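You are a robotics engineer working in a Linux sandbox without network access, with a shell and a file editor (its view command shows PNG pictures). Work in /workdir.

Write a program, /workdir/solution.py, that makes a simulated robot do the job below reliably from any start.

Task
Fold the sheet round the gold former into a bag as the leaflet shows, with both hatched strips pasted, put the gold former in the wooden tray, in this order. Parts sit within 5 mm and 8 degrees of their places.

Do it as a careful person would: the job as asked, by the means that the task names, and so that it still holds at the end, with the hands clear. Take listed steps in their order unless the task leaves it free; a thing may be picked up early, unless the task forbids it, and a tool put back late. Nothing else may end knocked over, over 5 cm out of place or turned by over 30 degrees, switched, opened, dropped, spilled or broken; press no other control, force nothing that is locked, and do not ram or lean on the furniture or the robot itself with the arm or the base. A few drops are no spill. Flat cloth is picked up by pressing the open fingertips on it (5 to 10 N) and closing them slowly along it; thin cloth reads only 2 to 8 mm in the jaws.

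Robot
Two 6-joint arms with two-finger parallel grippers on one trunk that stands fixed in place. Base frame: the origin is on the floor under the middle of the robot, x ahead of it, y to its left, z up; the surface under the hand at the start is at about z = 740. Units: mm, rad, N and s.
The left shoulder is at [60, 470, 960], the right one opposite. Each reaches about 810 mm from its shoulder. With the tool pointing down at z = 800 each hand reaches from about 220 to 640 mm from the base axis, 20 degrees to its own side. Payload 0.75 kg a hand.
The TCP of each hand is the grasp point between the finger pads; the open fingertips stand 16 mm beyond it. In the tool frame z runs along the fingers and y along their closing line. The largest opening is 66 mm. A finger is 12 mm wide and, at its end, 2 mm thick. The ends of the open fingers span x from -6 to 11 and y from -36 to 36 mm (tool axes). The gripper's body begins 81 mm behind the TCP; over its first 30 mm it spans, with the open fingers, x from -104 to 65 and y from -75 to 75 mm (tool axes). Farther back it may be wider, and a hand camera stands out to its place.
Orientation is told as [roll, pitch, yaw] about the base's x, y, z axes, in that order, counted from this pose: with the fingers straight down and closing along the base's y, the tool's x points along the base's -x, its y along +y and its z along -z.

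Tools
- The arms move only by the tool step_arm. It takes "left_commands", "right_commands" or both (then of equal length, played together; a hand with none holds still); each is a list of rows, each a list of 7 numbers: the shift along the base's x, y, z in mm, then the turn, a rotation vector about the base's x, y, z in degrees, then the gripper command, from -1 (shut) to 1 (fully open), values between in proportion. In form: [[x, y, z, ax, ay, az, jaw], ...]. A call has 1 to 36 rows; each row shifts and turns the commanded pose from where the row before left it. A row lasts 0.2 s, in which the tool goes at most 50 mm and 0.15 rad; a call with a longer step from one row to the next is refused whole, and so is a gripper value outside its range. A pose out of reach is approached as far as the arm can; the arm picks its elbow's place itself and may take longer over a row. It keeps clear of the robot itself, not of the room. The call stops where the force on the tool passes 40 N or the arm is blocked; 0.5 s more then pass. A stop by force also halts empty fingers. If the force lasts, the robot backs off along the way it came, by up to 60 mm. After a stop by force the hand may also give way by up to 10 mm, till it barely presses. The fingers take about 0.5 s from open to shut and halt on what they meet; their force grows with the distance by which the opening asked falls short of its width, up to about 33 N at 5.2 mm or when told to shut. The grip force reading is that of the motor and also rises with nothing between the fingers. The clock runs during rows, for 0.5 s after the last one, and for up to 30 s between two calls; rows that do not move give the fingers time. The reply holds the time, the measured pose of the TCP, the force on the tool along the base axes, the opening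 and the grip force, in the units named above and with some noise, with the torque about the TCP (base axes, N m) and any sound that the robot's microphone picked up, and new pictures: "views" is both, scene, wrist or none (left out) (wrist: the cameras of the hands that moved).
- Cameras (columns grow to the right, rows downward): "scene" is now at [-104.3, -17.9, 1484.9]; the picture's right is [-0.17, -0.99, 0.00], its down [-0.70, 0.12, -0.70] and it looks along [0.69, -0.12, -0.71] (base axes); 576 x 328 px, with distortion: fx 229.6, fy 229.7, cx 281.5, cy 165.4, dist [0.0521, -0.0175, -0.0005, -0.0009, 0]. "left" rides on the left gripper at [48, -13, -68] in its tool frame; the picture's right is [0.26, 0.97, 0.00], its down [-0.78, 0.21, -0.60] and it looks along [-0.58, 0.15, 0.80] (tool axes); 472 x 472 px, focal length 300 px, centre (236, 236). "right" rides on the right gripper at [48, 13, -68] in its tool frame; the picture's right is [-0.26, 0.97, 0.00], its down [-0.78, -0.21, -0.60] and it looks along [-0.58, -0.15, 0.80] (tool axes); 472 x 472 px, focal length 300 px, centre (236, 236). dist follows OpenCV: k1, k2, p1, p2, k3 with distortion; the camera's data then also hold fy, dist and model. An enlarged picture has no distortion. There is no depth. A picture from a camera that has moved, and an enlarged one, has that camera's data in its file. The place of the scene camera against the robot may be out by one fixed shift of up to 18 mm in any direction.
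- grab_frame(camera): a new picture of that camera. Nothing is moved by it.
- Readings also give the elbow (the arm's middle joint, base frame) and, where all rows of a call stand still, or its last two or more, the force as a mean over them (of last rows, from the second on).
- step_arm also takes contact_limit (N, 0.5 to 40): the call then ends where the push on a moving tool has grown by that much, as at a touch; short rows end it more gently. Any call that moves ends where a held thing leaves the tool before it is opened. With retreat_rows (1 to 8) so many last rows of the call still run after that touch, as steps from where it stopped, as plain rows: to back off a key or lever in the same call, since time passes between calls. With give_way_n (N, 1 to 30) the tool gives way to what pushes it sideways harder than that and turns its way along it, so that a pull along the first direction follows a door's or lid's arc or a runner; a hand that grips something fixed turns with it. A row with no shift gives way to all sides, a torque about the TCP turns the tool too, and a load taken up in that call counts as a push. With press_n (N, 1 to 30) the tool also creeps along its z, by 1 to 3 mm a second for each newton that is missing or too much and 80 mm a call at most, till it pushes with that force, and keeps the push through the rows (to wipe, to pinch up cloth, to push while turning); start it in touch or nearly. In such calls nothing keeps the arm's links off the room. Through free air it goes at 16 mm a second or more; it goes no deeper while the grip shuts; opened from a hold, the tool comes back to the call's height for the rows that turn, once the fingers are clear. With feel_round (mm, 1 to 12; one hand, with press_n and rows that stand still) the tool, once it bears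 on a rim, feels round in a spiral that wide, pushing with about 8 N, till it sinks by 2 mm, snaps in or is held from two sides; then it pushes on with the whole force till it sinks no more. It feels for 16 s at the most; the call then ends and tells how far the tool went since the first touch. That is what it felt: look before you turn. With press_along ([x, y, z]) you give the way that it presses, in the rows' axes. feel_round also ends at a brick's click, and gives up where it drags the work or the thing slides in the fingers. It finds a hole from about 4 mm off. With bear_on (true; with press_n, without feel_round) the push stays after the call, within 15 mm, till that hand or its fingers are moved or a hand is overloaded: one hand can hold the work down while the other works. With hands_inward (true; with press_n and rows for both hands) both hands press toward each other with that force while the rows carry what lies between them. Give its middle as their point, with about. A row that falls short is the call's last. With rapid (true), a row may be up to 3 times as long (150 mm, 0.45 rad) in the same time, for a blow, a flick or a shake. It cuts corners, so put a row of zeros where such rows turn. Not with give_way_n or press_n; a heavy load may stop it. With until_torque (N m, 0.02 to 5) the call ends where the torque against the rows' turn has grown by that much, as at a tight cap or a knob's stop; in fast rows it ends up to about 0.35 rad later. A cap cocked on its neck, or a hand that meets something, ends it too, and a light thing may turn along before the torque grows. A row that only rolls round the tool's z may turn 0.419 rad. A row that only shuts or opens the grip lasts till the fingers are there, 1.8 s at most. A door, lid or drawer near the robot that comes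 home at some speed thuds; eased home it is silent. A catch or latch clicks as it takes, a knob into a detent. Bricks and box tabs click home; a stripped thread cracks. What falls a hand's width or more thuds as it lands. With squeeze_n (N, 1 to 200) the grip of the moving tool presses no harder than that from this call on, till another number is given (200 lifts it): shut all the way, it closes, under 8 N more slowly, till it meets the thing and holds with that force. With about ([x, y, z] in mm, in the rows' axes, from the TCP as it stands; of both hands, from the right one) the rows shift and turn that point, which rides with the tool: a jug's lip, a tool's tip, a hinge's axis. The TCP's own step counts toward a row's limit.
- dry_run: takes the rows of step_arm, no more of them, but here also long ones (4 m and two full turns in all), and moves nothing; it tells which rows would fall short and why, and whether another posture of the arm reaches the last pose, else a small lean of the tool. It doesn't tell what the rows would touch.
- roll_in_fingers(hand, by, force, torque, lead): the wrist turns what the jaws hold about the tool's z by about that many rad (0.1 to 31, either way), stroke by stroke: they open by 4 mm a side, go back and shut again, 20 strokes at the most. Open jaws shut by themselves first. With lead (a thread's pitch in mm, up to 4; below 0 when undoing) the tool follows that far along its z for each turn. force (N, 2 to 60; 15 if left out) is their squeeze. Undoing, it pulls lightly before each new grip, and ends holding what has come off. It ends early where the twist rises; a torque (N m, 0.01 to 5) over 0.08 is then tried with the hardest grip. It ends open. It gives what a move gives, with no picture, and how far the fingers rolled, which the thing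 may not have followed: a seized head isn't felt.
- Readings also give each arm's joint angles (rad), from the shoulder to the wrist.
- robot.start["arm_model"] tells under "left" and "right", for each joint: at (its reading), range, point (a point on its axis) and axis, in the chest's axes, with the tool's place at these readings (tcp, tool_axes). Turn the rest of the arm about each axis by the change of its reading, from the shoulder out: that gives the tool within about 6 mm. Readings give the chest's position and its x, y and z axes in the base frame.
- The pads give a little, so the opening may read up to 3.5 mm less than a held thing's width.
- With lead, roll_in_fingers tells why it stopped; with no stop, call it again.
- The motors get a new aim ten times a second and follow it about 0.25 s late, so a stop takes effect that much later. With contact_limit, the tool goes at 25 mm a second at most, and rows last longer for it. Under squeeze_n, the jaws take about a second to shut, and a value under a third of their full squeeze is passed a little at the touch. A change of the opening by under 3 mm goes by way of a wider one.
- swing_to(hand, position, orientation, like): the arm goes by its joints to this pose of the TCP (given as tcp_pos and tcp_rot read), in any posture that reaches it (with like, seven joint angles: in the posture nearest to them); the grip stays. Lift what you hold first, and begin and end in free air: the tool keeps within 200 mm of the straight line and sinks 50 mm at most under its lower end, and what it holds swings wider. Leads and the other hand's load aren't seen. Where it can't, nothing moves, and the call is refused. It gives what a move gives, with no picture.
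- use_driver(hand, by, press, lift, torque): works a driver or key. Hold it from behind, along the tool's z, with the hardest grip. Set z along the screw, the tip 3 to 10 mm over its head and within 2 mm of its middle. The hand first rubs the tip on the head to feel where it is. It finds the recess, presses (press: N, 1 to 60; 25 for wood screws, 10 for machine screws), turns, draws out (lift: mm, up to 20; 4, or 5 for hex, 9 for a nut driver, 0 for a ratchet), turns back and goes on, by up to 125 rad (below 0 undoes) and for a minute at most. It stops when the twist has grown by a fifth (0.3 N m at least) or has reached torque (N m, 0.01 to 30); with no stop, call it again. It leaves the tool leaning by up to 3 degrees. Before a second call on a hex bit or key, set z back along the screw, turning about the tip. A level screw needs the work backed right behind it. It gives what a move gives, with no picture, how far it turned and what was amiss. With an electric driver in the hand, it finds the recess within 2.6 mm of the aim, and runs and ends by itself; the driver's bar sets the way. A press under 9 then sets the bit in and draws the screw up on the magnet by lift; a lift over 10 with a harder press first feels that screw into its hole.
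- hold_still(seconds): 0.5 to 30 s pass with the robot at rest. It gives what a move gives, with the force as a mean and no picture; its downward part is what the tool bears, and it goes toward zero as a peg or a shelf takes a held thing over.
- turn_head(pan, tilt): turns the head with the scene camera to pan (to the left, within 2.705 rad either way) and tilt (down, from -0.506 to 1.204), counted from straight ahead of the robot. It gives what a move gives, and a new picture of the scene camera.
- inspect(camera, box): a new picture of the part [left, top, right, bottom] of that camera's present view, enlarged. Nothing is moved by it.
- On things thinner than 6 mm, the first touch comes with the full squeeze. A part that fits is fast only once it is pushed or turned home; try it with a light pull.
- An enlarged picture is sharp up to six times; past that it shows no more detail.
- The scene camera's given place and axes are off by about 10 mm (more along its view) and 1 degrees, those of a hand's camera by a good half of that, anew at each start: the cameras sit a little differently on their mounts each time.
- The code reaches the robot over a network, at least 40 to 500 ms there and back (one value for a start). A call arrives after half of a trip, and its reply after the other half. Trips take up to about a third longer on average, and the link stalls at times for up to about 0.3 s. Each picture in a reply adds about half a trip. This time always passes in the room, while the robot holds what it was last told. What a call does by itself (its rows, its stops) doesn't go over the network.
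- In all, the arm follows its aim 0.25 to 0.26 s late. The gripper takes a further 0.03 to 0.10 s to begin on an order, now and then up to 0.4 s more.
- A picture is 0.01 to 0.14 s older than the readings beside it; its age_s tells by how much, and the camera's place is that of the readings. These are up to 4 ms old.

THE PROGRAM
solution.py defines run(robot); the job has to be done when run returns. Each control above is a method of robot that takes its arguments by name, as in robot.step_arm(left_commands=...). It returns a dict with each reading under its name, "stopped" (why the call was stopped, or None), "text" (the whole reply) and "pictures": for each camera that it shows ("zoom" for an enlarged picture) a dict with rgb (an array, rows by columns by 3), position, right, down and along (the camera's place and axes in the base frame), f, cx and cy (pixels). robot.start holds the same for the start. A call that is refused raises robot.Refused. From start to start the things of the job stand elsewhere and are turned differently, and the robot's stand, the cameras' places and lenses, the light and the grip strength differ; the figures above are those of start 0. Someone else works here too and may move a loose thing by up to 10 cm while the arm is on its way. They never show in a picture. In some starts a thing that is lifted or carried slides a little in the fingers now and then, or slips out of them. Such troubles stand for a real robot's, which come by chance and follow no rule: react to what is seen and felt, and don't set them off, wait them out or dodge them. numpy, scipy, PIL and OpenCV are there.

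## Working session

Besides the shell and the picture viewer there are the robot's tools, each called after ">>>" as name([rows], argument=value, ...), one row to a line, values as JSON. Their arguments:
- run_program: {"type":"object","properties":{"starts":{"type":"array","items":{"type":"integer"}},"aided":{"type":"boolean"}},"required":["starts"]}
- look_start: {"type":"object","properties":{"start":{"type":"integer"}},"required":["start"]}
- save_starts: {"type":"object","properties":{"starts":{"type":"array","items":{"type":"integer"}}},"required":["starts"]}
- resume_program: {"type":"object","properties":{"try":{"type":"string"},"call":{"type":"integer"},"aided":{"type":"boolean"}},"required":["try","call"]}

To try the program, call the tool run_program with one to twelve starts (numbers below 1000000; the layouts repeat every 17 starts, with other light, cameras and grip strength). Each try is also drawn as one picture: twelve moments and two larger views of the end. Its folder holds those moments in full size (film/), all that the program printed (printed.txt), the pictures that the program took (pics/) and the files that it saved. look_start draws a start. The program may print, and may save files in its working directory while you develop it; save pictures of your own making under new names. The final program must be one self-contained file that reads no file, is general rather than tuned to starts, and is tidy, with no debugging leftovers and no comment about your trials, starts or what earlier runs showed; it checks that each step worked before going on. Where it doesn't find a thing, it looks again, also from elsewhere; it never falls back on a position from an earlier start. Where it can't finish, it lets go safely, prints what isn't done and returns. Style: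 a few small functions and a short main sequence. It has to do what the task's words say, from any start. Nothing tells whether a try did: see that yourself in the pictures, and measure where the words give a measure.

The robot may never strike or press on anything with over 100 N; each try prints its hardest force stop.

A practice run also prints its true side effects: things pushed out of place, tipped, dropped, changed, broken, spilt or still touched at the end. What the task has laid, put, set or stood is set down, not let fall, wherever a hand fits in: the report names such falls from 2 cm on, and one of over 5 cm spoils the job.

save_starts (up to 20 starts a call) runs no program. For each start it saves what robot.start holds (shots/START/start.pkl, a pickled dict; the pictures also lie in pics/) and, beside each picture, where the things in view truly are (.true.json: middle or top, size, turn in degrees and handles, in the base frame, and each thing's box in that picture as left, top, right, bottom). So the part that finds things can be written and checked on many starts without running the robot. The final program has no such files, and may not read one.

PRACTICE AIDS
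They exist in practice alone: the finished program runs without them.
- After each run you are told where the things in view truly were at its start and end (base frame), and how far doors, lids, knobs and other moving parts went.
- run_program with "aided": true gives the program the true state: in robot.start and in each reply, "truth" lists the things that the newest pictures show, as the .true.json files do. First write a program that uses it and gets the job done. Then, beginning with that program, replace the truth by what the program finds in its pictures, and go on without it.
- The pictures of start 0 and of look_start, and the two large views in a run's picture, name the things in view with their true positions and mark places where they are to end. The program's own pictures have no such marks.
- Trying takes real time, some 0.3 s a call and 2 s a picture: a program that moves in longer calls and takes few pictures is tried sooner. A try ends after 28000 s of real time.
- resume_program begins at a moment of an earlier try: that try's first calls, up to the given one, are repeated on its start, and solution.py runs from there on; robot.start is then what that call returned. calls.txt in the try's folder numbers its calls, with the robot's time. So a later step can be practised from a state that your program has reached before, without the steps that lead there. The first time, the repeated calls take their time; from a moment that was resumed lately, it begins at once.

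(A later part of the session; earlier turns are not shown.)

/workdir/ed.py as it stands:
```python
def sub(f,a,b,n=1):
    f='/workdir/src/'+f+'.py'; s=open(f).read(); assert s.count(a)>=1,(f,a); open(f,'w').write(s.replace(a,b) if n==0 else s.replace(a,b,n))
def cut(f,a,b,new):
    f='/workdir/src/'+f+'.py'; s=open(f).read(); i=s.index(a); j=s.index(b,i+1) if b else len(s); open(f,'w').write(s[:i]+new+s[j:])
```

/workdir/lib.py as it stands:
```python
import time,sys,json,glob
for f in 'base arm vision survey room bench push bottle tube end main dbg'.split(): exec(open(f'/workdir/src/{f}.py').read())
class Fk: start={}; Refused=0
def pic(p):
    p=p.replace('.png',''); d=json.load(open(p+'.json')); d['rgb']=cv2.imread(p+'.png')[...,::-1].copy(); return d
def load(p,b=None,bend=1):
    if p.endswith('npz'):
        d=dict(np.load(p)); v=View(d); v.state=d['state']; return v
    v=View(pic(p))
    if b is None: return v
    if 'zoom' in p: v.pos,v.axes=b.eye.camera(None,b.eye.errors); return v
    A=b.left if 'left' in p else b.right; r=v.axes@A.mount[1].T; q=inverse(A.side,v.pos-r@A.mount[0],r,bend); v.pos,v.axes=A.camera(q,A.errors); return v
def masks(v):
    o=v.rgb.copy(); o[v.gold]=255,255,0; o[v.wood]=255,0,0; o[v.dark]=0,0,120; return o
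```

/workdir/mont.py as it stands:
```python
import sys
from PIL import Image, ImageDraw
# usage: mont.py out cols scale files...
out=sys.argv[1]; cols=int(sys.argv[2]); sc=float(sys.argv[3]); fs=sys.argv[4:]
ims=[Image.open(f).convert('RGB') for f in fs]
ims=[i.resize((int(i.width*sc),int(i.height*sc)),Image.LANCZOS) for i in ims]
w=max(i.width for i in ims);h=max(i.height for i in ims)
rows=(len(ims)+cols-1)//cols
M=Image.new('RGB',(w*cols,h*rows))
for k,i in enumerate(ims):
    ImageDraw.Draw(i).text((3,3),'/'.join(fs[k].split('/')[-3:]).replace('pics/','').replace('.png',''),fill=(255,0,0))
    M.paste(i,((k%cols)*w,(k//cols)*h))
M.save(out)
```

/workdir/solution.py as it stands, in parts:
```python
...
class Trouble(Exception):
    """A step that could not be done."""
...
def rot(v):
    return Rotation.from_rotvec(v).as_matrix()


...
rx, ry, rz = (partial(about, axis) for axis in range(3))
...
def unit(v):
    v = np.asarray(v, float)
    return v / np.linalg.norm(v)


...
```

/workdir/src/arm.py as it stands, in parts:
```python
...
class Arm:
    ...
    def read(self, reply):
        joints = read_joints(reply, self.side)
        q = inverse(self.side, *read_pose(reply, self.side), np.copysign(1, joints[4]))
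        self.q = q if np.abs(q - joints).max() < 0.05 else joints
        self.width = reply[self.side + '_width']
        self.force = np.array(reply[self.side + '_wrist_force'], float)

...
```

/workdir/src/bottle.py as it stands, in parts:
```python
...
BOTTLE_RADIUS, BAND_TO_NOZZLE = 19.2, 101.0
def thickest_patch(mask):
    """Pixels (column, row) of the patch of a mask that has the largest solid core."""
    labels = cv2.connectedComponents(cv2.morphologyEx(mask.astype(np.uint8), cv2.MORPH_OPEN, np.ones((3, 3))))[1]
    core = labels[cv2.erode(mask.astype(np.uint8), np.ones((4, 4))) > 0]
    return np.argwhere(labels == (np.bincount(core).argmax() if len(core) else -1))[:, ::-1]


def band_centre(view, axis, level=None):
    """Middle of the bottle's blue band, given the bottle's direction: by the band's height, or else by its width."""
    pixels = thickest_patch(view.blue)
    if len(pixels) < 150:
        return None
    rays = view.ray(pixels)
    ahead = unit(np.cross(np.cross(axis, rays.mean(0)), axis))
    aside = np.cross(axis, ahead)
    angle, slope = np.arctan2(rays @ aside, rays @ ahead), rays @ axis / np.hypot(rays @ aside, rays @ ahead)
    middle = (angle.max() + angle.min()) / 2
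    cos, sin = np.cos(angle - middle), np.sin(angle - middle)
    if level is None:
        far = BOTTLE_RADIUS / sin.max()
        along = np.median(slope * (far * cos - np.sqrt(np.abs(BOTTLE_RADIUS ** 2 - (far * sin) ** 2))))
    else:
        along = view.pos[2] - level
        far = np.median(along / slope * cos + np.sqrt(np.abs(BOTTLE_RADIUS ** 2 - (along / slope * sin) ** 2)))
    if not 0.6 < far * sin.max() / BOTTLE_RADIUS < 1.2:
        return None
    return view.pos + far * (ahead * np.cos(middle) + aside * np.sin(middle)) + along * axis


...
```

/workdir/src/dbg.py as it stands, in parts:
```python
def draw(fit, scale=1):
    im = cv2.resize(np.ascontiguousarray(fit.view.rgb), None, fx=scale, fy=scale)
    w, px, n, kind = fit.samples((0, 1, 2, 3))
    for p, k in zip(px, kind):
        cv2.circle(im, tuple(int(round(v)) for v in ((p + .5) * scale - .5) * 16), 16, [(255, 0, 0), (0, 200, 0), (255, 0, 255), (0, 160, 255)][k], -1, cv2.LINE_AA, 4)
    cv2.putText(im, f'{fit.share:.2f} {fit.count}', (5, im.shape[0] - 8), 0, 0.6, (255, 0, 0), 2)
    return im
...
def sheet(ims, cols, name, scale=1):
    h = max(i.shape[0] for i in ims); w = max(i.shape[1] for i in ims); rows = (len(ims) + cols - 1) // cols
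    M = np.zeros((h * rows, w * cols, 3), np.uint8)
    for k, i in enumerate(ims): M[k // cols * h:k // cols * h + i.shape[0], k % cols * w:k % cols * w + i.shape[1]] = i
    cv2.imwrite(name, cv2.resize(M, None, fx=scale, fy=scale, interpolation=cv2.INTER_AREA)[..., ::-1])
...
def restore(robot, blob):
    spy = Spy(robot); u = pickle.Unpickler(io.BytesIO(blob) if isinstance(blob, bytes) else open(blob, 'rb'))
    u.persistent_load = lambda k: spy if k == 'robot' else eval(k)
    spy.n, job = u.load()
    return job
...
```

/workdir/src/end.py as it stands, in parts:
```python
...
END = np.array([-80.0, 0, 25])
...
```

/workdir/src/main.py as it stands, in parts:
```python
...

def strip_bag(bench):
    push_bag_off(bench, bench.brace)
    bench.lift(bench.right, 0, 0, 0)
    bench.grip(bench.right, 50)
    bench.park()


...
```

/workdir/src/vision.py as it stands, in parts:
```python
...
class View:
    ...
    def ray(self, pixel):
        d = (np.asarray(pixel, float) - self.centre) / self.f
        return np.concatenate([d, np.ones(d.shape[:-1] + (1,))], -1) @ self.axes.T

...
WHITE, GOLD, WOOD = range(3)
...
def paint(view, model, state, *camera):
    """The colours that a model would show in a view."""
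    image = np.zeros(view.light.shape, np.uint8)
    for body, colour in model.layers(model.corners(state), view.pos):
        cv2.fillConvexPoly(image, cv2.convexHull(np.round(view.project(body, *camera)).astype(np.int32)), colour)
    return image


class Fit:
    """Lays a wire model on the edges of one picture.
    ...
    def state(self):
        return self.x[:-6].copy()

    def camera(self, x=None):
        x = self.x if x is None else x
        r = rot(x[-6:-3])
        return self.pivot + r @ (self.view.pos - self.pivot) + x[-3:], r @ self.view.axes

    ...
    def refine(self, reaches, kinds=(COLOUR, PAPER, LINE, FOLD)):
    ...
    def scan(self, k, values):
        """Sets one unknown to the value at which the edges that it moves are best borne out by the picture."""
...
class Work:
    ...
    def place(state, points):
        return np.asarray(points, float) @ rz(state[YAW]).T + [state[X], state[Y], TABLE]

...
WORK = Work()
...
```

```bash
cd /workdir && cat t.py; cat plan1.py; ls runs/049_start1 | head -100; cat runs/049_start1/printed.txt | cut -c1-230 | tail -75
```

```text
exec(open('lib.py').read())
TR={8:(79,0,0,0),12:(74,83,0,0),9:(84,76,80,0),13:(83,84,76,78)}; K=[L_TUCK,R_TUCK,L_POINT,R_POINT]; A=np.arange(0,91,10)
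for p in sorted(glob.glob('runs/049_start1/v*flap*.npz')):
    v=load(p); k0=int(p.split('flap')[1][:-4]); st=v.state.copy(); st[K]=np.radians([82*(a>0) for a in TR[k0]])
    f=Fit(v,WORK,st,0,.02,4,WORK.place(st,END)).refine((16,8,5,3)); print(k0,TR[k0],(f.camera()[0]-WORK.place(st,[0,0,0]))@rz(st[2]))
    votes=np.where(v.dark,0,np.clip(v.yellow-0.25,-.15,.15)/.15)
    for k in K:
        g=[];e=[]
        for a in A:
            x=st.copy(); x[k]=np.radians(a); g.append(votes[paint(v,WORK,x,*f.camera())==GOLD].sum()); e.append(f.scan(k,[x[k]])); f.x[k]=st[k]
        print('  ',k,(np.array(g)-max(g)).round().astype(int),np.array(e).round().astype(int))
import time,sys,json,glob
for f in 'base arm vision survey room bench push bottle tube end dbg'.split(): exec(open(f'src/{f}.py').read())
def layout(s):
    th={}
    for f in glob.glob(f'shots/{s}/pics/*.true.json'):
        for x in json.load(open(f))['things']: th[x['name']]=x
    return {'truth':list(th.values())}
def mkarm(side):
    a=Arm.__new__(Arm); a.side=side; a.errors=np.zeros(13); a.q=a.aim=np.array([0,-.3,1.8,0,1.3,0]); a.jaw=66; return a
def setup(s,rng=None):
    r=layout(s); t=tdict(r); b=Bench.__new__(Bench); b.left,b.right=b.arms=mkarm('left'),mkarm('right'); b.work=true_flat(r); room=b.room=Room()
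    room.holder=np.array(t['paste bottle']['centre']); room.tray=np.r_[t['wooden tray']['centre'][:2],np.radians(t['wooden tray']['yaw']+90)]
    if rng is not None:
        for a in b.arms: a.errors[:6]=rng.normal(size=6)*[.015,.015,.015,.03,.04,.06]
    room.back=max(540,WORK.corners(b.work)[:,0].max()); b.eye=type('E',(),{})(); b.eye.whole=type('E',(),{'pos':np.array([-104,20,1480.])})(); return b
def sim(b,pushes,needs,yaws,rng):
    log=[]
    def shove(bench,push,count):
        st=push.stations(bench.work[:3])[:count+1]; g=bench.room.clearance(footprint(bench.work),st).min()
        bench.work[:3]=st[-1]+rng.normal(size=3)*[2.5,2.5,.025]; log.append(f'{pushes.index(push)}x{count}({g:.0f})')
    globals()['shove']=shove; b.find_work=lambda:None; t=time.time()
    try: arrange(b,pushes,needs,yaws); res='ok'
    except Trouble as e: res='FAIL '+str(e)[:25]
    return f"{res} {' '.join(log)} -> {(b.work[:3]*[1,1,57.3]).round()} room {least_room(needs,b.work[None,:3])[0]:.0f} {time.time()-t:.0f}s"
_p=print; print=lambda *a,**k:None
if __name__=='__main__':
  for s in map(int,sys.argv[1:]):
    rng=np.random.default_rng(s); b=setup(s%17,rng if s>16 else None)
    _p(s,(b.work[:3]*[1,1,57.3]).round(),sim(b,SHEET_PUSHES,tube_needs(b),np.r_[-30:31:10,150:211:10],rng))
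    b.work[[L_SIDE,L_BACK,R_SIDE,R_BACK]]=np.pi/2
    _p('      ',sim(b,TUBE_PUSHES,end_needs(b),np.r_[-120:-49:10],rng),flush=True)
calls.txt
film
film.png
flaps.pkl
held.pkl
laid.pkl
pasted.pkl
pics
printed.txt
ready.pkl
solution.py
tube.pkl
turned.pkl
v005_holder.jpg
v005_holder.npz
v007_tray.jpg
v007_tray.npz
v009_sheet.jpg
v009_sheet.npz
v029_sheet.jpg
v029_sheet.npz
v043_sheet.jpg
v043_sheet.npz
v044_T==.jpg
v047_holder.jpg
v047_holder.npz
v049_tray.jpg
v049_tray.npz
v051_sheet.jpg
v051_sheet.npz
v059_sheet.jpg
v059_sheet.npz
v067_sheet.jpg
v067_sheet.npz
v068_T==.jpg
v071_holder.jpg
v071_holder.npz
v089_paste.jpg
v089_paste.npz
v097_T==.jpg
v107_Traised.jpg
v109_Treleased.jpg
v115_Tsides.jpg
v118_Tback.jpg
v121_Tback.jpg
v128_T==.jpg
v131_tray.jpg
v131_tray.npz
v133_sheet.jpg
v133_sheet.npz
v143_sheet.jpg
v143_sheet.npz
v151_sheet.jpg
v151_sheet.npz
v159_sheet.jpg
v159_sheet.npz
v168_sheet.jpg
v168_sheet.npz
v169_T==.jpg
v179_T==.jpg
v186_Tpressed.jpg
v189_flap8.jpg
v189_flap8.npz
v190_Tseen.jpg
v197_Tpressed.jpg
v200_flap12.jpg
v200_flap12.npz
v201_Tseen.jpg
v206_Tpressed.jpg
v209_flap9.jpg
v209_flap9.npz
v210_Tseen.jpg
v215_Tpressed.jpg
v218_flap13.jpg
v218_flap13.npz
v219_Tseen.jpg
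v221_T==.jpg
v224_holder.jpg
v224_holder.npz
v242_paste.jpg
v242_paste.npz
v254_paste.jpg
v254_paste.npz
v266_paste.jpg
v266_paste.npz
v273_TFAILED.jpg
== pasted t=284 LS=12 LB=6 RS=11 RB=5 LT=-0 RT=-0 LP=-0 RP=-0 B=20 | sheet [ 3.1 -0.8  0. ] 1 t0 | former [ 2.6 -0.4  0. ] -0 t0  (97)
KEPT pasted call 98 t 285.5
   confirm 0.96 383 [-0.3 -0.2 -0.1]
raised t=320 LS=91 LB=8 RS=89 RB=7 LT=-0 RT=-0 LP=-0 RP=-0 B=20 | sheet [3.3 0.2 0. ] 1 t0 | former [3.8 0.3 0. ] -0 t0  (107)
released t=325 LS=48 LB=8 RS=47 RB=7 LT=-0 RT=-0 LP=-0 RP=-0 B=20 | sheet [3.3 0.2 0. ] 1 t0 | former [3.8 0.3 0. ] -0 t0  (109)
sides t=353 LS=89 LB=7 RS=85 RB=7 LT=-0 RT=-0 LP=-0 RP=-0 B=20 | sheet [3.6 1.2 0. ] 1 t0 | former [3.8 0.3 0. ] 1 t0  (115)
back t=359 LS=92 LB=89 RS=85 RB=7 LT=-0 RT=-0 LP=-0 RP=-0 B=20 | sheet [3.6 1.2 0. ] 1 t0 | former [3.8 0.3 0. ] 1 t0  (118)
back t=366 LS=91 LB=89 RS=90 RB=91 LT=-0 RT=-0 LP=-0 RP=-0 B=20 | sheet [3.6 1.2 0. ] 1 t0 | former [3.8 0.3 0. ] 1 t0  (121)
== tube t=393 LS=92 LB=89 RS=90 RB=91 LT=-0 RT=-0 LP=0 RP=-0 B=20 | sheet [3.6 1.2 0. ] 1 t0 | former [3.8 0.3 0. ] 1 t0  (128)
KEPT tube call 129 t 394.3
   search tray 0.95 [ 432.  -119.2   20. ] fit 0.55 64 [ 430.9 -119.3   20.5]
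   search sheet 0.8 [341.9 138.7  15. ] fit 0.76 133 [343.  139.8  15. ]
   stations 17.625966453942315 5
   plan 3 [340.7 101.9 -87. ] [ 0.  7.  5. 11.]
   confirm 0.71 126 [-0.1  0.1  0.1]
   pushed by left to [326.2  88.  -51. ]
   search sheet 0.79 [327.2  63.  -40. ] fit 0.73 179 [322.8  62.1 -39.3]
   plan 2 [337.2 105.7 -87.4] [2.4 8.  1.  8. ]
   confirm 0.63 102 [-0.1  0.2  0.1]
   pushed by left to [373.5 123.9 -39.3]
   search sheet 0.74 [377.7 123.3 -40. ] fit 0.75 188 [373.6 122.  -39.4]
   plan 1 [337.2 103.8 -87.4] [0. 0. 5. 8.]
   confirm 0.74 184 [-0.1  0.  -0.1]
   pushed by left to [337.2 103.8 -87.4]
   search sheet 0.79 [322.6  89.  -80. ] fit 0.62 151 [322.9  91.6 -78.7]
   plan 2 [346.  113.7 -90.7] [0. 0. 3. 2.]
   confirm 0.65 121 [ 0.1 -0.1 -0.1]
   pushed by left to [345.8  93.7 -90.7]
   search sheet 0.84 [344.2  90.2 -90. ] fit 0.62 145 [347.2  92.8 -91.1]
== turned t=505 LS=91 LB=89 RS=90 RB=91 LT=-0 RT=-0 LP=0 RP=0 B=20 | sheet [-1.3  3.8  0. ] 1 t0 | former [-0.9  3.4  0. ] 1 t0  (169)
KEPT turned call 170 t 506.4
   confirm 0.66 150 [-0.1  0.1 -0. ]
== held t=525 LS=91 LB=89 RS=90 RB=91 LT=-0 RT=-0 LP=0 RP=0 B=20 | sheet [-1.3  3.8  1. ] 0 t0 | former [-0.9  3.4  0. ] 0 t0  (179)
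KEPT held call 180 t 526.2
pressed 8 t=543 LS=91 LB=90 RS=90 RB=91 LT=86 RT=-0 LP=0 RP=0 B=20 | sheet [0.3 3.9 1. ] 0 t0 | former [-1.3  3.7  0. ] 0 t0 tip [-79.2  45.   25.8] (186)
   end fit 0.71 140 [0.5 0.3 0.2] [-1.  -0.1  1.2]
seen 27 t=548 LS=91 LB=90 RS=90 RB=90 LT=79 RT=-0 LP=0 RP=0 B=20 | sheet [-0.5  3.5  0. ] 0 t0 | former [-1.2  4.2  0. ] 0 t0  (190)
pressed 12 t=564 LS=91 LB=90 RS=90 RB=90 LT=78 RT=86 LP=0 RP=0 B=20 | sheet [0.3 3.5 2. ] 1 t1 | former [-0.3  2.9  1. ] 1 t1 tip [-78.6 -46.2  26.4] (197)
   end fit 0.64 197 [-0.   0.  -0.1] [-0.7  1.2 -1.4]
seen 75 t=568 LS=91 LB=90 RS=90 RB=91 LT=74 RT=83 LP=0 RP=0 B=20 | sheet [-0.4  3.   1. ] 1 t0 | former [-1.1  2.6  1. ] 1 t0  (201)
pressed 9 t=578 LS=91 LB=90 RS=90 RB=91 LT=90 RT=80 LP=91 RP=0 B=20 | sheet [0.5 2.6 1. ] 1 t0 | former [-1.2  3.1  1. ] 1 t0 tip [-80.1  26.6  45.9] (206)
   end fit 0.73 197 [ 0.2  0.4 -0. ] [-0.3  1.   0.6]
seen 42 t=582 LS=91 LB=90 RS=90 RB=90 LT=84 RT=76 LP=80 RP=0 B=20 | sheet [-0.1  3.3  1. ] 1 t0 | former [-0.8  3.8  0. ] 1 t0  (210)
pressed 13 t=592 LS=91 LB=90 RS=90 RB=90 LT=83 RT=90 LP=76 RP=91 B=20 | sheet [-0.4  3.2  1. ] 1 t0 | former [-1.1  2.7  1. ] 1 t0 tip [-79.7 -24.   46.3] (215)
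   end fit 0.65 218 [ 0.1  0.2 -0.1] [-1.   0.9 -0.7]
seen 75 t=596 LS=91 LB=90 RS=90 RB=90 LT=83 RT=84 LP=76 RP=78 B=20 | sheet [0.5 3.3 1. ] 1 t0 | former [-0.1  3.   0. ] 1 t0  (219)
== flaps t=603 LS=91 LB=90 RS=90 RB=90 LT=83 RT=84 LP=76 RP=78 B=20 | sheet [0.5 3.3 1. ] 1 t0 | former [-0.1  3.   0. ] 1 t0  (221)
KEPT flaps call 222 t 604.2
   search holder 0.92 [428.5 426.8   0. ] fit 0.61 59 [430.5 429.6   0. ]
   band [418.4 432.1 859. ]
   band [421.2 432.7 859. ]
   nozzle [44.3  0.8 67.4] [28.5  0.1 49.4] [-7.   3.4 -4.4]
   nozzle [45.   0.1 66.8] [28.5  0.1 49.4] [-3.   7.6 -3.9]
   nozzle [45.1  0.1 66.7] [28.5  0.1 49.4] [-3.6  8.6 -3.3]
   nozzle [44.5  0.5 67.3] [28.5  0.1 49.4] [-8.  3. -4.]
   blue [18. 18. 18. 18. 18. 18.] [19. 19. 19. 19. 18. 19.] [1 1 1 1 1 1]
   nozzle [45.   0.2 66.9] [28.5  0.1 49.4] [-3.1  8.3 -4. ]
   nozzle [45.2  0.  66.7] [28.5  0.1 49.4] [-3.9  8.8 -3.7]
   nozzle [44.8  0.5 67. ] [28.5  0.1 49.4] [-8.1  3.2 -4.4]
   blue [17. 18. 18. 17. 18. 18.] [19. 19. 19. 19. 18. 19.] [1 1 1 1 1 1]
   nozzle [45.   0.2 66.9] [28.5  0.1 49.4] [-3.1  8.8 -3.1]
   nozzle [45.1  0.1 66.8] [28.5  0.1 49.4] [-3.8  8.2 -3.1]
   nozzle [44.6  0.7 67.2] [28.5  0.1 49.4] [-7.9  3.6 -4.3]
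   blue [18. 18. 18. 18. 18. 18.] [19. 19. 19. 19. 19. 19.] [1 1 1 1 1 1]
   nozzle [44.7  0.6 67.2] [28.5  0.1 49.4] [-7.4  2.5 -3.9]
SOUND 271 heard: thud
Traceback (most recent call last):
  File "solution.py", line 1756, in run
    try: step(b)
         ~~~~^^^
  File "solution.py", line 1371, in paste
    raise Trouble(f'the {name} strip takes no paste')
<run_path>.Trouble: the bottom strip takes no paste

FAILED pasted2 t=705 LS=91 LB=90 RS=90 RB=90 LT=83 RT=84 LP=77 RP=78 B=20 | sheet [1.6 2.3 0. ] 1 t0 | former [0.9 2.  0. ] 1 t0  (273)
```

```bash
cd /workdir && ls runs/049_start1/pics | grep left.png | tr '\n' ' '; sed -n 68,100p runs/049_start1/calls.txt | cut -c1-100; grep -n "nozzle\|band" runs/049_start1/printed.txt | head -8
```

```text
000_left.png 010_left.png 012_left.png 013_left.png 015_left.png 016_left.png 018_left.png 020_left.png 022_left.png 024_left.png 026_left.png 028_left.png 030_left.png 032_left.png 034_left.png 036_left.png 037_left.png 039_left.png 098_left.png 100_left.png 103_left.png 107_left.png 109_left.png 115_left.png 121_left.png 229_left.png 240_left.png 250_left.png 259_left.png 268_left.png 270_left.png 274_left.png 277_left.png 279_left.png 284_left.png 288_left.png 292_left.png 296_left.png 300_left.png 305_left.png 309_left.png 313_left.png 68 223.7 s inspect
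69 224.9 s hold_still
70 225.0 s inspect
71 225.2 s inspect
72 229.4 s step_arm
73 229.5 s grab_frame
74 232.0 s step_arm
75 232.1 s grab_frame
76 234.8 s step_arm
77 236.6 s step_arm
78 236.7 s grab_frame
79 240.0 s step_arm
80 246.4 s step_arm
81 246.5 s grab_frame
82 249.5 s step_arm
83 249.6 s grab_frame
84 254.9 s step_arm
85 260.1 s step_arm
86 262.8 s step_arm
87 270.0 s step_arm
88 270.1 s grab_frame
89 270.3 s inspect
90 272.0 s step_arm
91 273.5 s step_arm
92 274.9 s step_arm
93 275.0 s grab_frame
94 278.9 s step_arm
95 280.7 s step_arm
96 284.3 s step_arm
97 284.4 s inspect
98 285.5 s hold_still
99 292.2 s step_arm
100 295.1 s swing_to
25:   band [430.  428.5 859. ]
26:   band [430.9 428.  859. ]
27:   nozzle [43.6  0.8 73.4] [28.6  0.1 49.3] [ 0.2 -0.7  0.5]
28:   nozzle [46.6 -0.3 71.9] [29.9 -0.3 48.5] [-3.5  1.   1.4]
29:   nozzle [46.  -0.  72.2] [29.7 -0.1 48.7] [-3.3 -0.9  1.1]
30:   nozzle [45.5  0.5 72.7] [29.7 -0.1 48.7] [-0.1 -0.6  0.8]
32:   nozzle [45.2  0.8 73. ] [29.7 -0.1 48.7] [ 0.1 -0.4  0.1]
82:   band [418.4 432.1 859. ]
```

```bash
cd /workdir && python mont.py m.png 4 0.7 runs/049_start1/pics/{098,100,103,109,121,274,277,279}_left.png
```

```text
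(no output)
```

View /workdir/m.png

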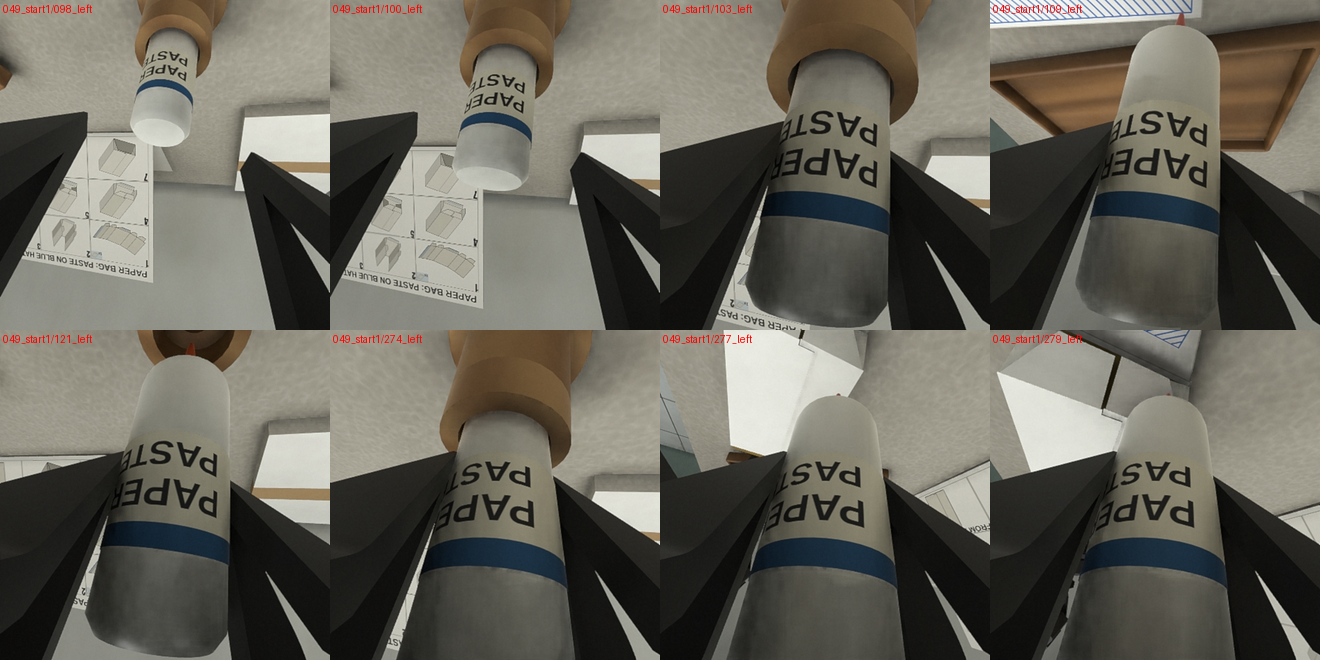

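```bash
cd /workdir && cat > e.py <<'EOF'
from ed import *
cut('bottle','def band_centre','def strip','''def sight_band(view, axis):
    """Middle of the bottle's blue band, by its width, and the bottle's direction, by its slant."""
    pixels = thickest_patch(view.blue)
    if len(pixels) < 150:
        raise Trouble('the paste bottle is not to be seen')
    rays = view.ray(pixels)
    for _ in range(4):
        ahead = unit(np.cross(np.cross(axis, rays.mean(0)), axis))
        aside = np.cross(axis, ahead)
        angle = np.arctan2(rays @ aside, rays @ ahead)
        middle, far = (angle.max() + angle.min()) / 2, BOTTLE_RADIUS / np.sin(np.ptp(angle) / 2)
        centre = view.pos + far * (ahead * np.cos(middle) + aside * np.sin(middle))
        depth = np.sqrt(np.abs(BOTTLE_RADIUS ** 2 - (far * np.sin(angle - middle)) ** 2))
        reach = (far * np.cos(angle - middle) - depth) / np.hypot(rays @ aside, rays @ ahead)
        points = (view.pos + rays * reach[:, None] - centre)[depth > 7]
        terms = np.c_[np.ones(len(points)), points @ ahead, points @ aside]
        along, a, b = np.linalg.lstsq(terms, points @ axis, rcond=None)[0]
        centre, axis = centre + along * axis, unit(axis - a * ahead - b * aside)
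    return centre, axis


''')
EOF
python e.py; cat > t.py <<'EOF'
exec(open('lib.py').read())
for run,names in (('049_start1','098 100 103 107 109 115 121 268 270 274 277 279 284 313'),('047_start0',None)):
  b=restore(Fk(),f'runs/{run}/ready.pkl')
  for n in names.split() if names else [p.split('/')[-1][:3] for p in sorted(glob.glob(f'runs/{run}/pics/*_left.png'))][-8:]:
    v=load(f'runs/{run}/pics/{n}_left.png',b)
    try: c,a=sight_band(v,-Z)
    except Trouble as e: print(n,e); continue
    r=v.axes@(rot(b.left.errors[7:10])@b.left.mount[1]).T; p=v.pos-r@(b.left.mount[0]+b.left.errors[10:])
    print(n,c,a*57.3,c+101*a,'tool',(c+101*a-p)@r,a@r*57.3)
EOF
python t.py; grep "nozzle\|band" runs/047_start0/printed.txt
```

```text
098 [437.9 425.8 849. ] [ -7.5   2.3 -56.8] [424.6 429.9 749. ] tool [ 55.3  -2.3 173.1] [35.4 -1.2 45.1]
100 [433.  427.3 856.8] [ -3.3   0.6 -57.2] [427.2 428.4 756. ] tool [ 44.3   0.2 130.2] [31.1 -0.6 48.1]
103 [432.7 428.9 860.6] [ -0.9   0.6 -57.3] [431.1 429.9 759.6] tool [45.3  1.1 72.7] [29.6  0.2 49. ]
107 [449.2  14.3 938. ] [  0.1   0.3 -57.3] [449.4  14.8 837.1] tool [44.6  0.3 72.7] [29.   0.1 49.4]
109 [451.2  12.9 881.5] [ -0.2  -1.2 -57.3] [451.   10.8 780.5] tool [44.7  0.1 72.8] [29.1 -0.1 49.3]
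115 [430.8 426.9 934. ] [  0.3  -0.2 -57.3] [431.3 426.6 833. ] tool [44.6  1.3 73.1] [29.4  0.3 49.2]
121 [432.6 429.2 921.6] [  0.5   0.5 -57.3] [433.4 430.  820.6] tool [44.9  1.6 73.1] [29.7  0.3 49. ]
268 [451.9 418.8 812.9] [-19.1   2.7 -54. ] [418.3 423.6 717.7] tool [ 73.6  -9.4 199.4] [42.9 -5.8 37.6]
270 [421.1 433.  860.6] [  4.4  -3.1 -57.1] [428.8 427.6 760.1] tool [ 32.2   0.5 132.8] [24.  -0.5 52. ]
274 [417.1 435.3 868.3] [ 10.9  -4.7 -56.1] [436.4 427.  769.5] tool [23.5  1.8 73. ] [17.7  0.7 54.5]
277 [374.5 207.5 938.8] [  1.4 -12.8 -55.8] [376.9 184.9 840.4] tool [22.6  0.  72.7] [16.9  0.  54.8]
279 [376.4 204.8 871.8] [  2.  -12.7 -55.8] [379.9 182.4 773.4] tool [22.3 -0.  72.6] [16.6  0.  54.8]
284 [423.1 432.3 939.8] [ 11.4  -5.2 -55.9] [443.2 423.2 841.2] tool [22.9  1.3 72.9] [17.2  0.5 54.7]
313 [421.1 432.4 925.9] [ 11.4  -5.2 -55.9] [441.2 423.3 827.4] tool [23.   1.1 72.8] [17.2  0.4 54.7]
104 [417.  421.3 851.6] [ -6.7  -0.  -56.9] [405.2 421.2 751.3] tool [ 45.9  -0.9 130. ] [31.9 -0.8 47.6]
109 [420.1 422.  858.7] [ -3.9  -0.9 -57.2] [413.1 420.4 758. ] tool [47.4  1.1 71.8] [30.7  0.3 48.4]
113 [423.6  22.1 927.5] [ -3.    3.1 -57.1] [418.3  27.6 826.8] tool [49.5 -0.9 76.9] [30.  -0.8 48.8]
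117 [423.3  18.6 878.5] [ -2.8   2.6 -57.2] [418.3  23.1 777.7] tool [49.2 -0.6 77.2] [29.9 -0.7 48.9]
123 [417.2 428.9 927.9] [ -3.2  -0.8 -57.2] [411.5 427.4 827. ] tool [49.8  0.2 79.6] [29.2 -0.2 49.3]
126 [416.5 426.2 917.2] [ -5.6   0.5 -57. ] [406.6 427.1 816.7] tool [49.8  0.2 79.6] [29.2 -0.2 49.3]
176 the paste bottle is not to be seen
179 the paste bottle is not to be seen
   band [425.7 430.1 859. ]
   band [426.5 430.2 859. ]
   nozzle [44.2  0.9 73.1] [28.8  0.1 49.2] [-3.8  0.9  0.9]
   nozzle [47.9 -0.5 77.6] [29.  -0.6 49.1] [-4.5 -0.7  1.1]
   nozzle [47.5 -0.3 77.9] [28.9 -0.6 49.1] [-3.8 -1.2  1. ]
   nozzle [45.4  0.5 81.2] [26.8 -0.1 50.3] [-1.8 -1.2  1.5]
   nozzle [45.5  0.4 81.2] [26.8 -0.1 50.3] [-4.5  0.4  1.5]
```

```bash
cd /workdir && cat > t.py <<'EOF'
exec(open('lib.py').read())
TR={8:(79,0,0,0),12:(74,83,0,0),9:(84,76,80,0),13:(83,84,76,78)}; K=[L_TUCK,R_TUCK,L_POINT,R_POINT]; A=np.arange(0,91,10); ims=[]
for p in sorted(glob.glob('runs/049_start1/v*flap*.npz')):
    v=load(p); k0=int(p.split('flap')[1][:-4]); st=v.state.copy(); st[K]=np.radians([82*(a>0) for a in TR[k0]])
    f=Fit(v,WORK,st,0,.02,4,WORK.place(st,END)).refine((16,8,5,3)); print(k0,TR[k0],(f.camera()[0]-WORK.place(st,[0,0,0]))@rz(st[2])); ims.append(draw(f))
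    votes=np.where(v.dark,0,np.clip(v.yellow-0.25,-.15,.15)/.15)
    for k in K:
        g=[];e=[]
        for a in A:
            x=st.copy(); x[k]=np.radians(a); g.append(votes[paint(v,WORK,x,*f.camera())==GOLD].sum()); e.append(f.scan(k,[x[k]])); f.x[k]=st[k]
        print('  ',k,(np.array(g)-max(g)).round().astype(int),np.array(e).round().astype(int))
sheet(ims,4,'m.png',0.8)
EOF
python t.py
```

```text
8 (79, 0, 0, 0) [-172.7    2.9  108. ]
   8 [-1110 -1110 -1110 -1052  -716  -435  -216   -59     0  -259] [-10  -7  -1  -2  -2  -1  -2  -2   0  -2]
   12 [0 0 0 0 0 0 0 0 0 0] [0 0 0 0 0 0 0 0 0 0]
   9 [   0 -513 -934 -941 -943 -960 -963 -806 -362   -1] [ 13   0   2  -2  -5  -6  -6  -7 -11  -4]
   13 [   0  -97 -315 -405 -456 -481 -541 -468 -342 -200] [ 0 -1 -2 -1 -2 -2 -2 -3 -2 -1]
12 (74, 83, 0, 0) [-172.4  -86.4  102.8]
   8 [-368 -368 -368 -368 -368 -368 -285  -32    0  -57] [-4 -1 -2 -3  2 -2 -2  0  1 -1]
   12 [-2773 -2170 -1614 -1174  -948  -753  -573  -329     0  -374] [-1 -1 -5 -2  0 -1 -4  0  1 -4]
   9 [ -39  -38  -38  -27    0  -36 -150 -278 -276 -159] [15 -7 -5 -4 -3 -2 -4 -2 -6 -5]
   13 [    0  -586 -1320 -1777 -2053 -2169 -2215 -2053 -1824 -1703] [  5  -9  -9  -7  -6  -6  -7  -9 -11  -7]
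9 (84, 76, 80, 0) [-171.6  -16.   116.9]
   8 [-943 -943 -943 -943 -818 -169  -88  -81    0 -121] [-8 -5 -6 -3  1  4 -5 -6 -6  0]
   12 [-308 -308 -308 -308 -308 -306 -132    0  -66 -290] [ 0  0  0  0  0  0 -1 -1  0  0]
   9 [-671 -519 -390 -274 -229 -198 -177 -166    0 -427] [-12  -6  -2   3   6   0  -4  -2   6  -3]
   13 [   0 -448 -466 -496 -531 -582 -661 -672 -369 -999] [10  1 -3 -3 -3 -3 -3 -4 -2 -7]
13 (83, 84, 76, 78) [-174.7  -65.8  115.7]
   8 [-406 -406 -406 -406 -406 -406 -108  -40    0  -70] [-3 -6 -6 -2 -3  6 -2 -6 -5  0]
   12 [-1948 -1126  -440  -140  -124  -116  -114  -112     0  -191] [-4 -3 -3 -4 -6 -4 -6 -7 -6  0]
   9 [-1328 -1175 -1004  -813  -611  -414  -222   -21     0  -191] [-10 -10  -9  -8  -7  -6  -3  -1  -3  -4]
   13 [-505    0 -121 -194 -256 -305 -347 -283 -185 -701] [-15 -10  -8  -7  -5  -2   1   4   4  -2]
```

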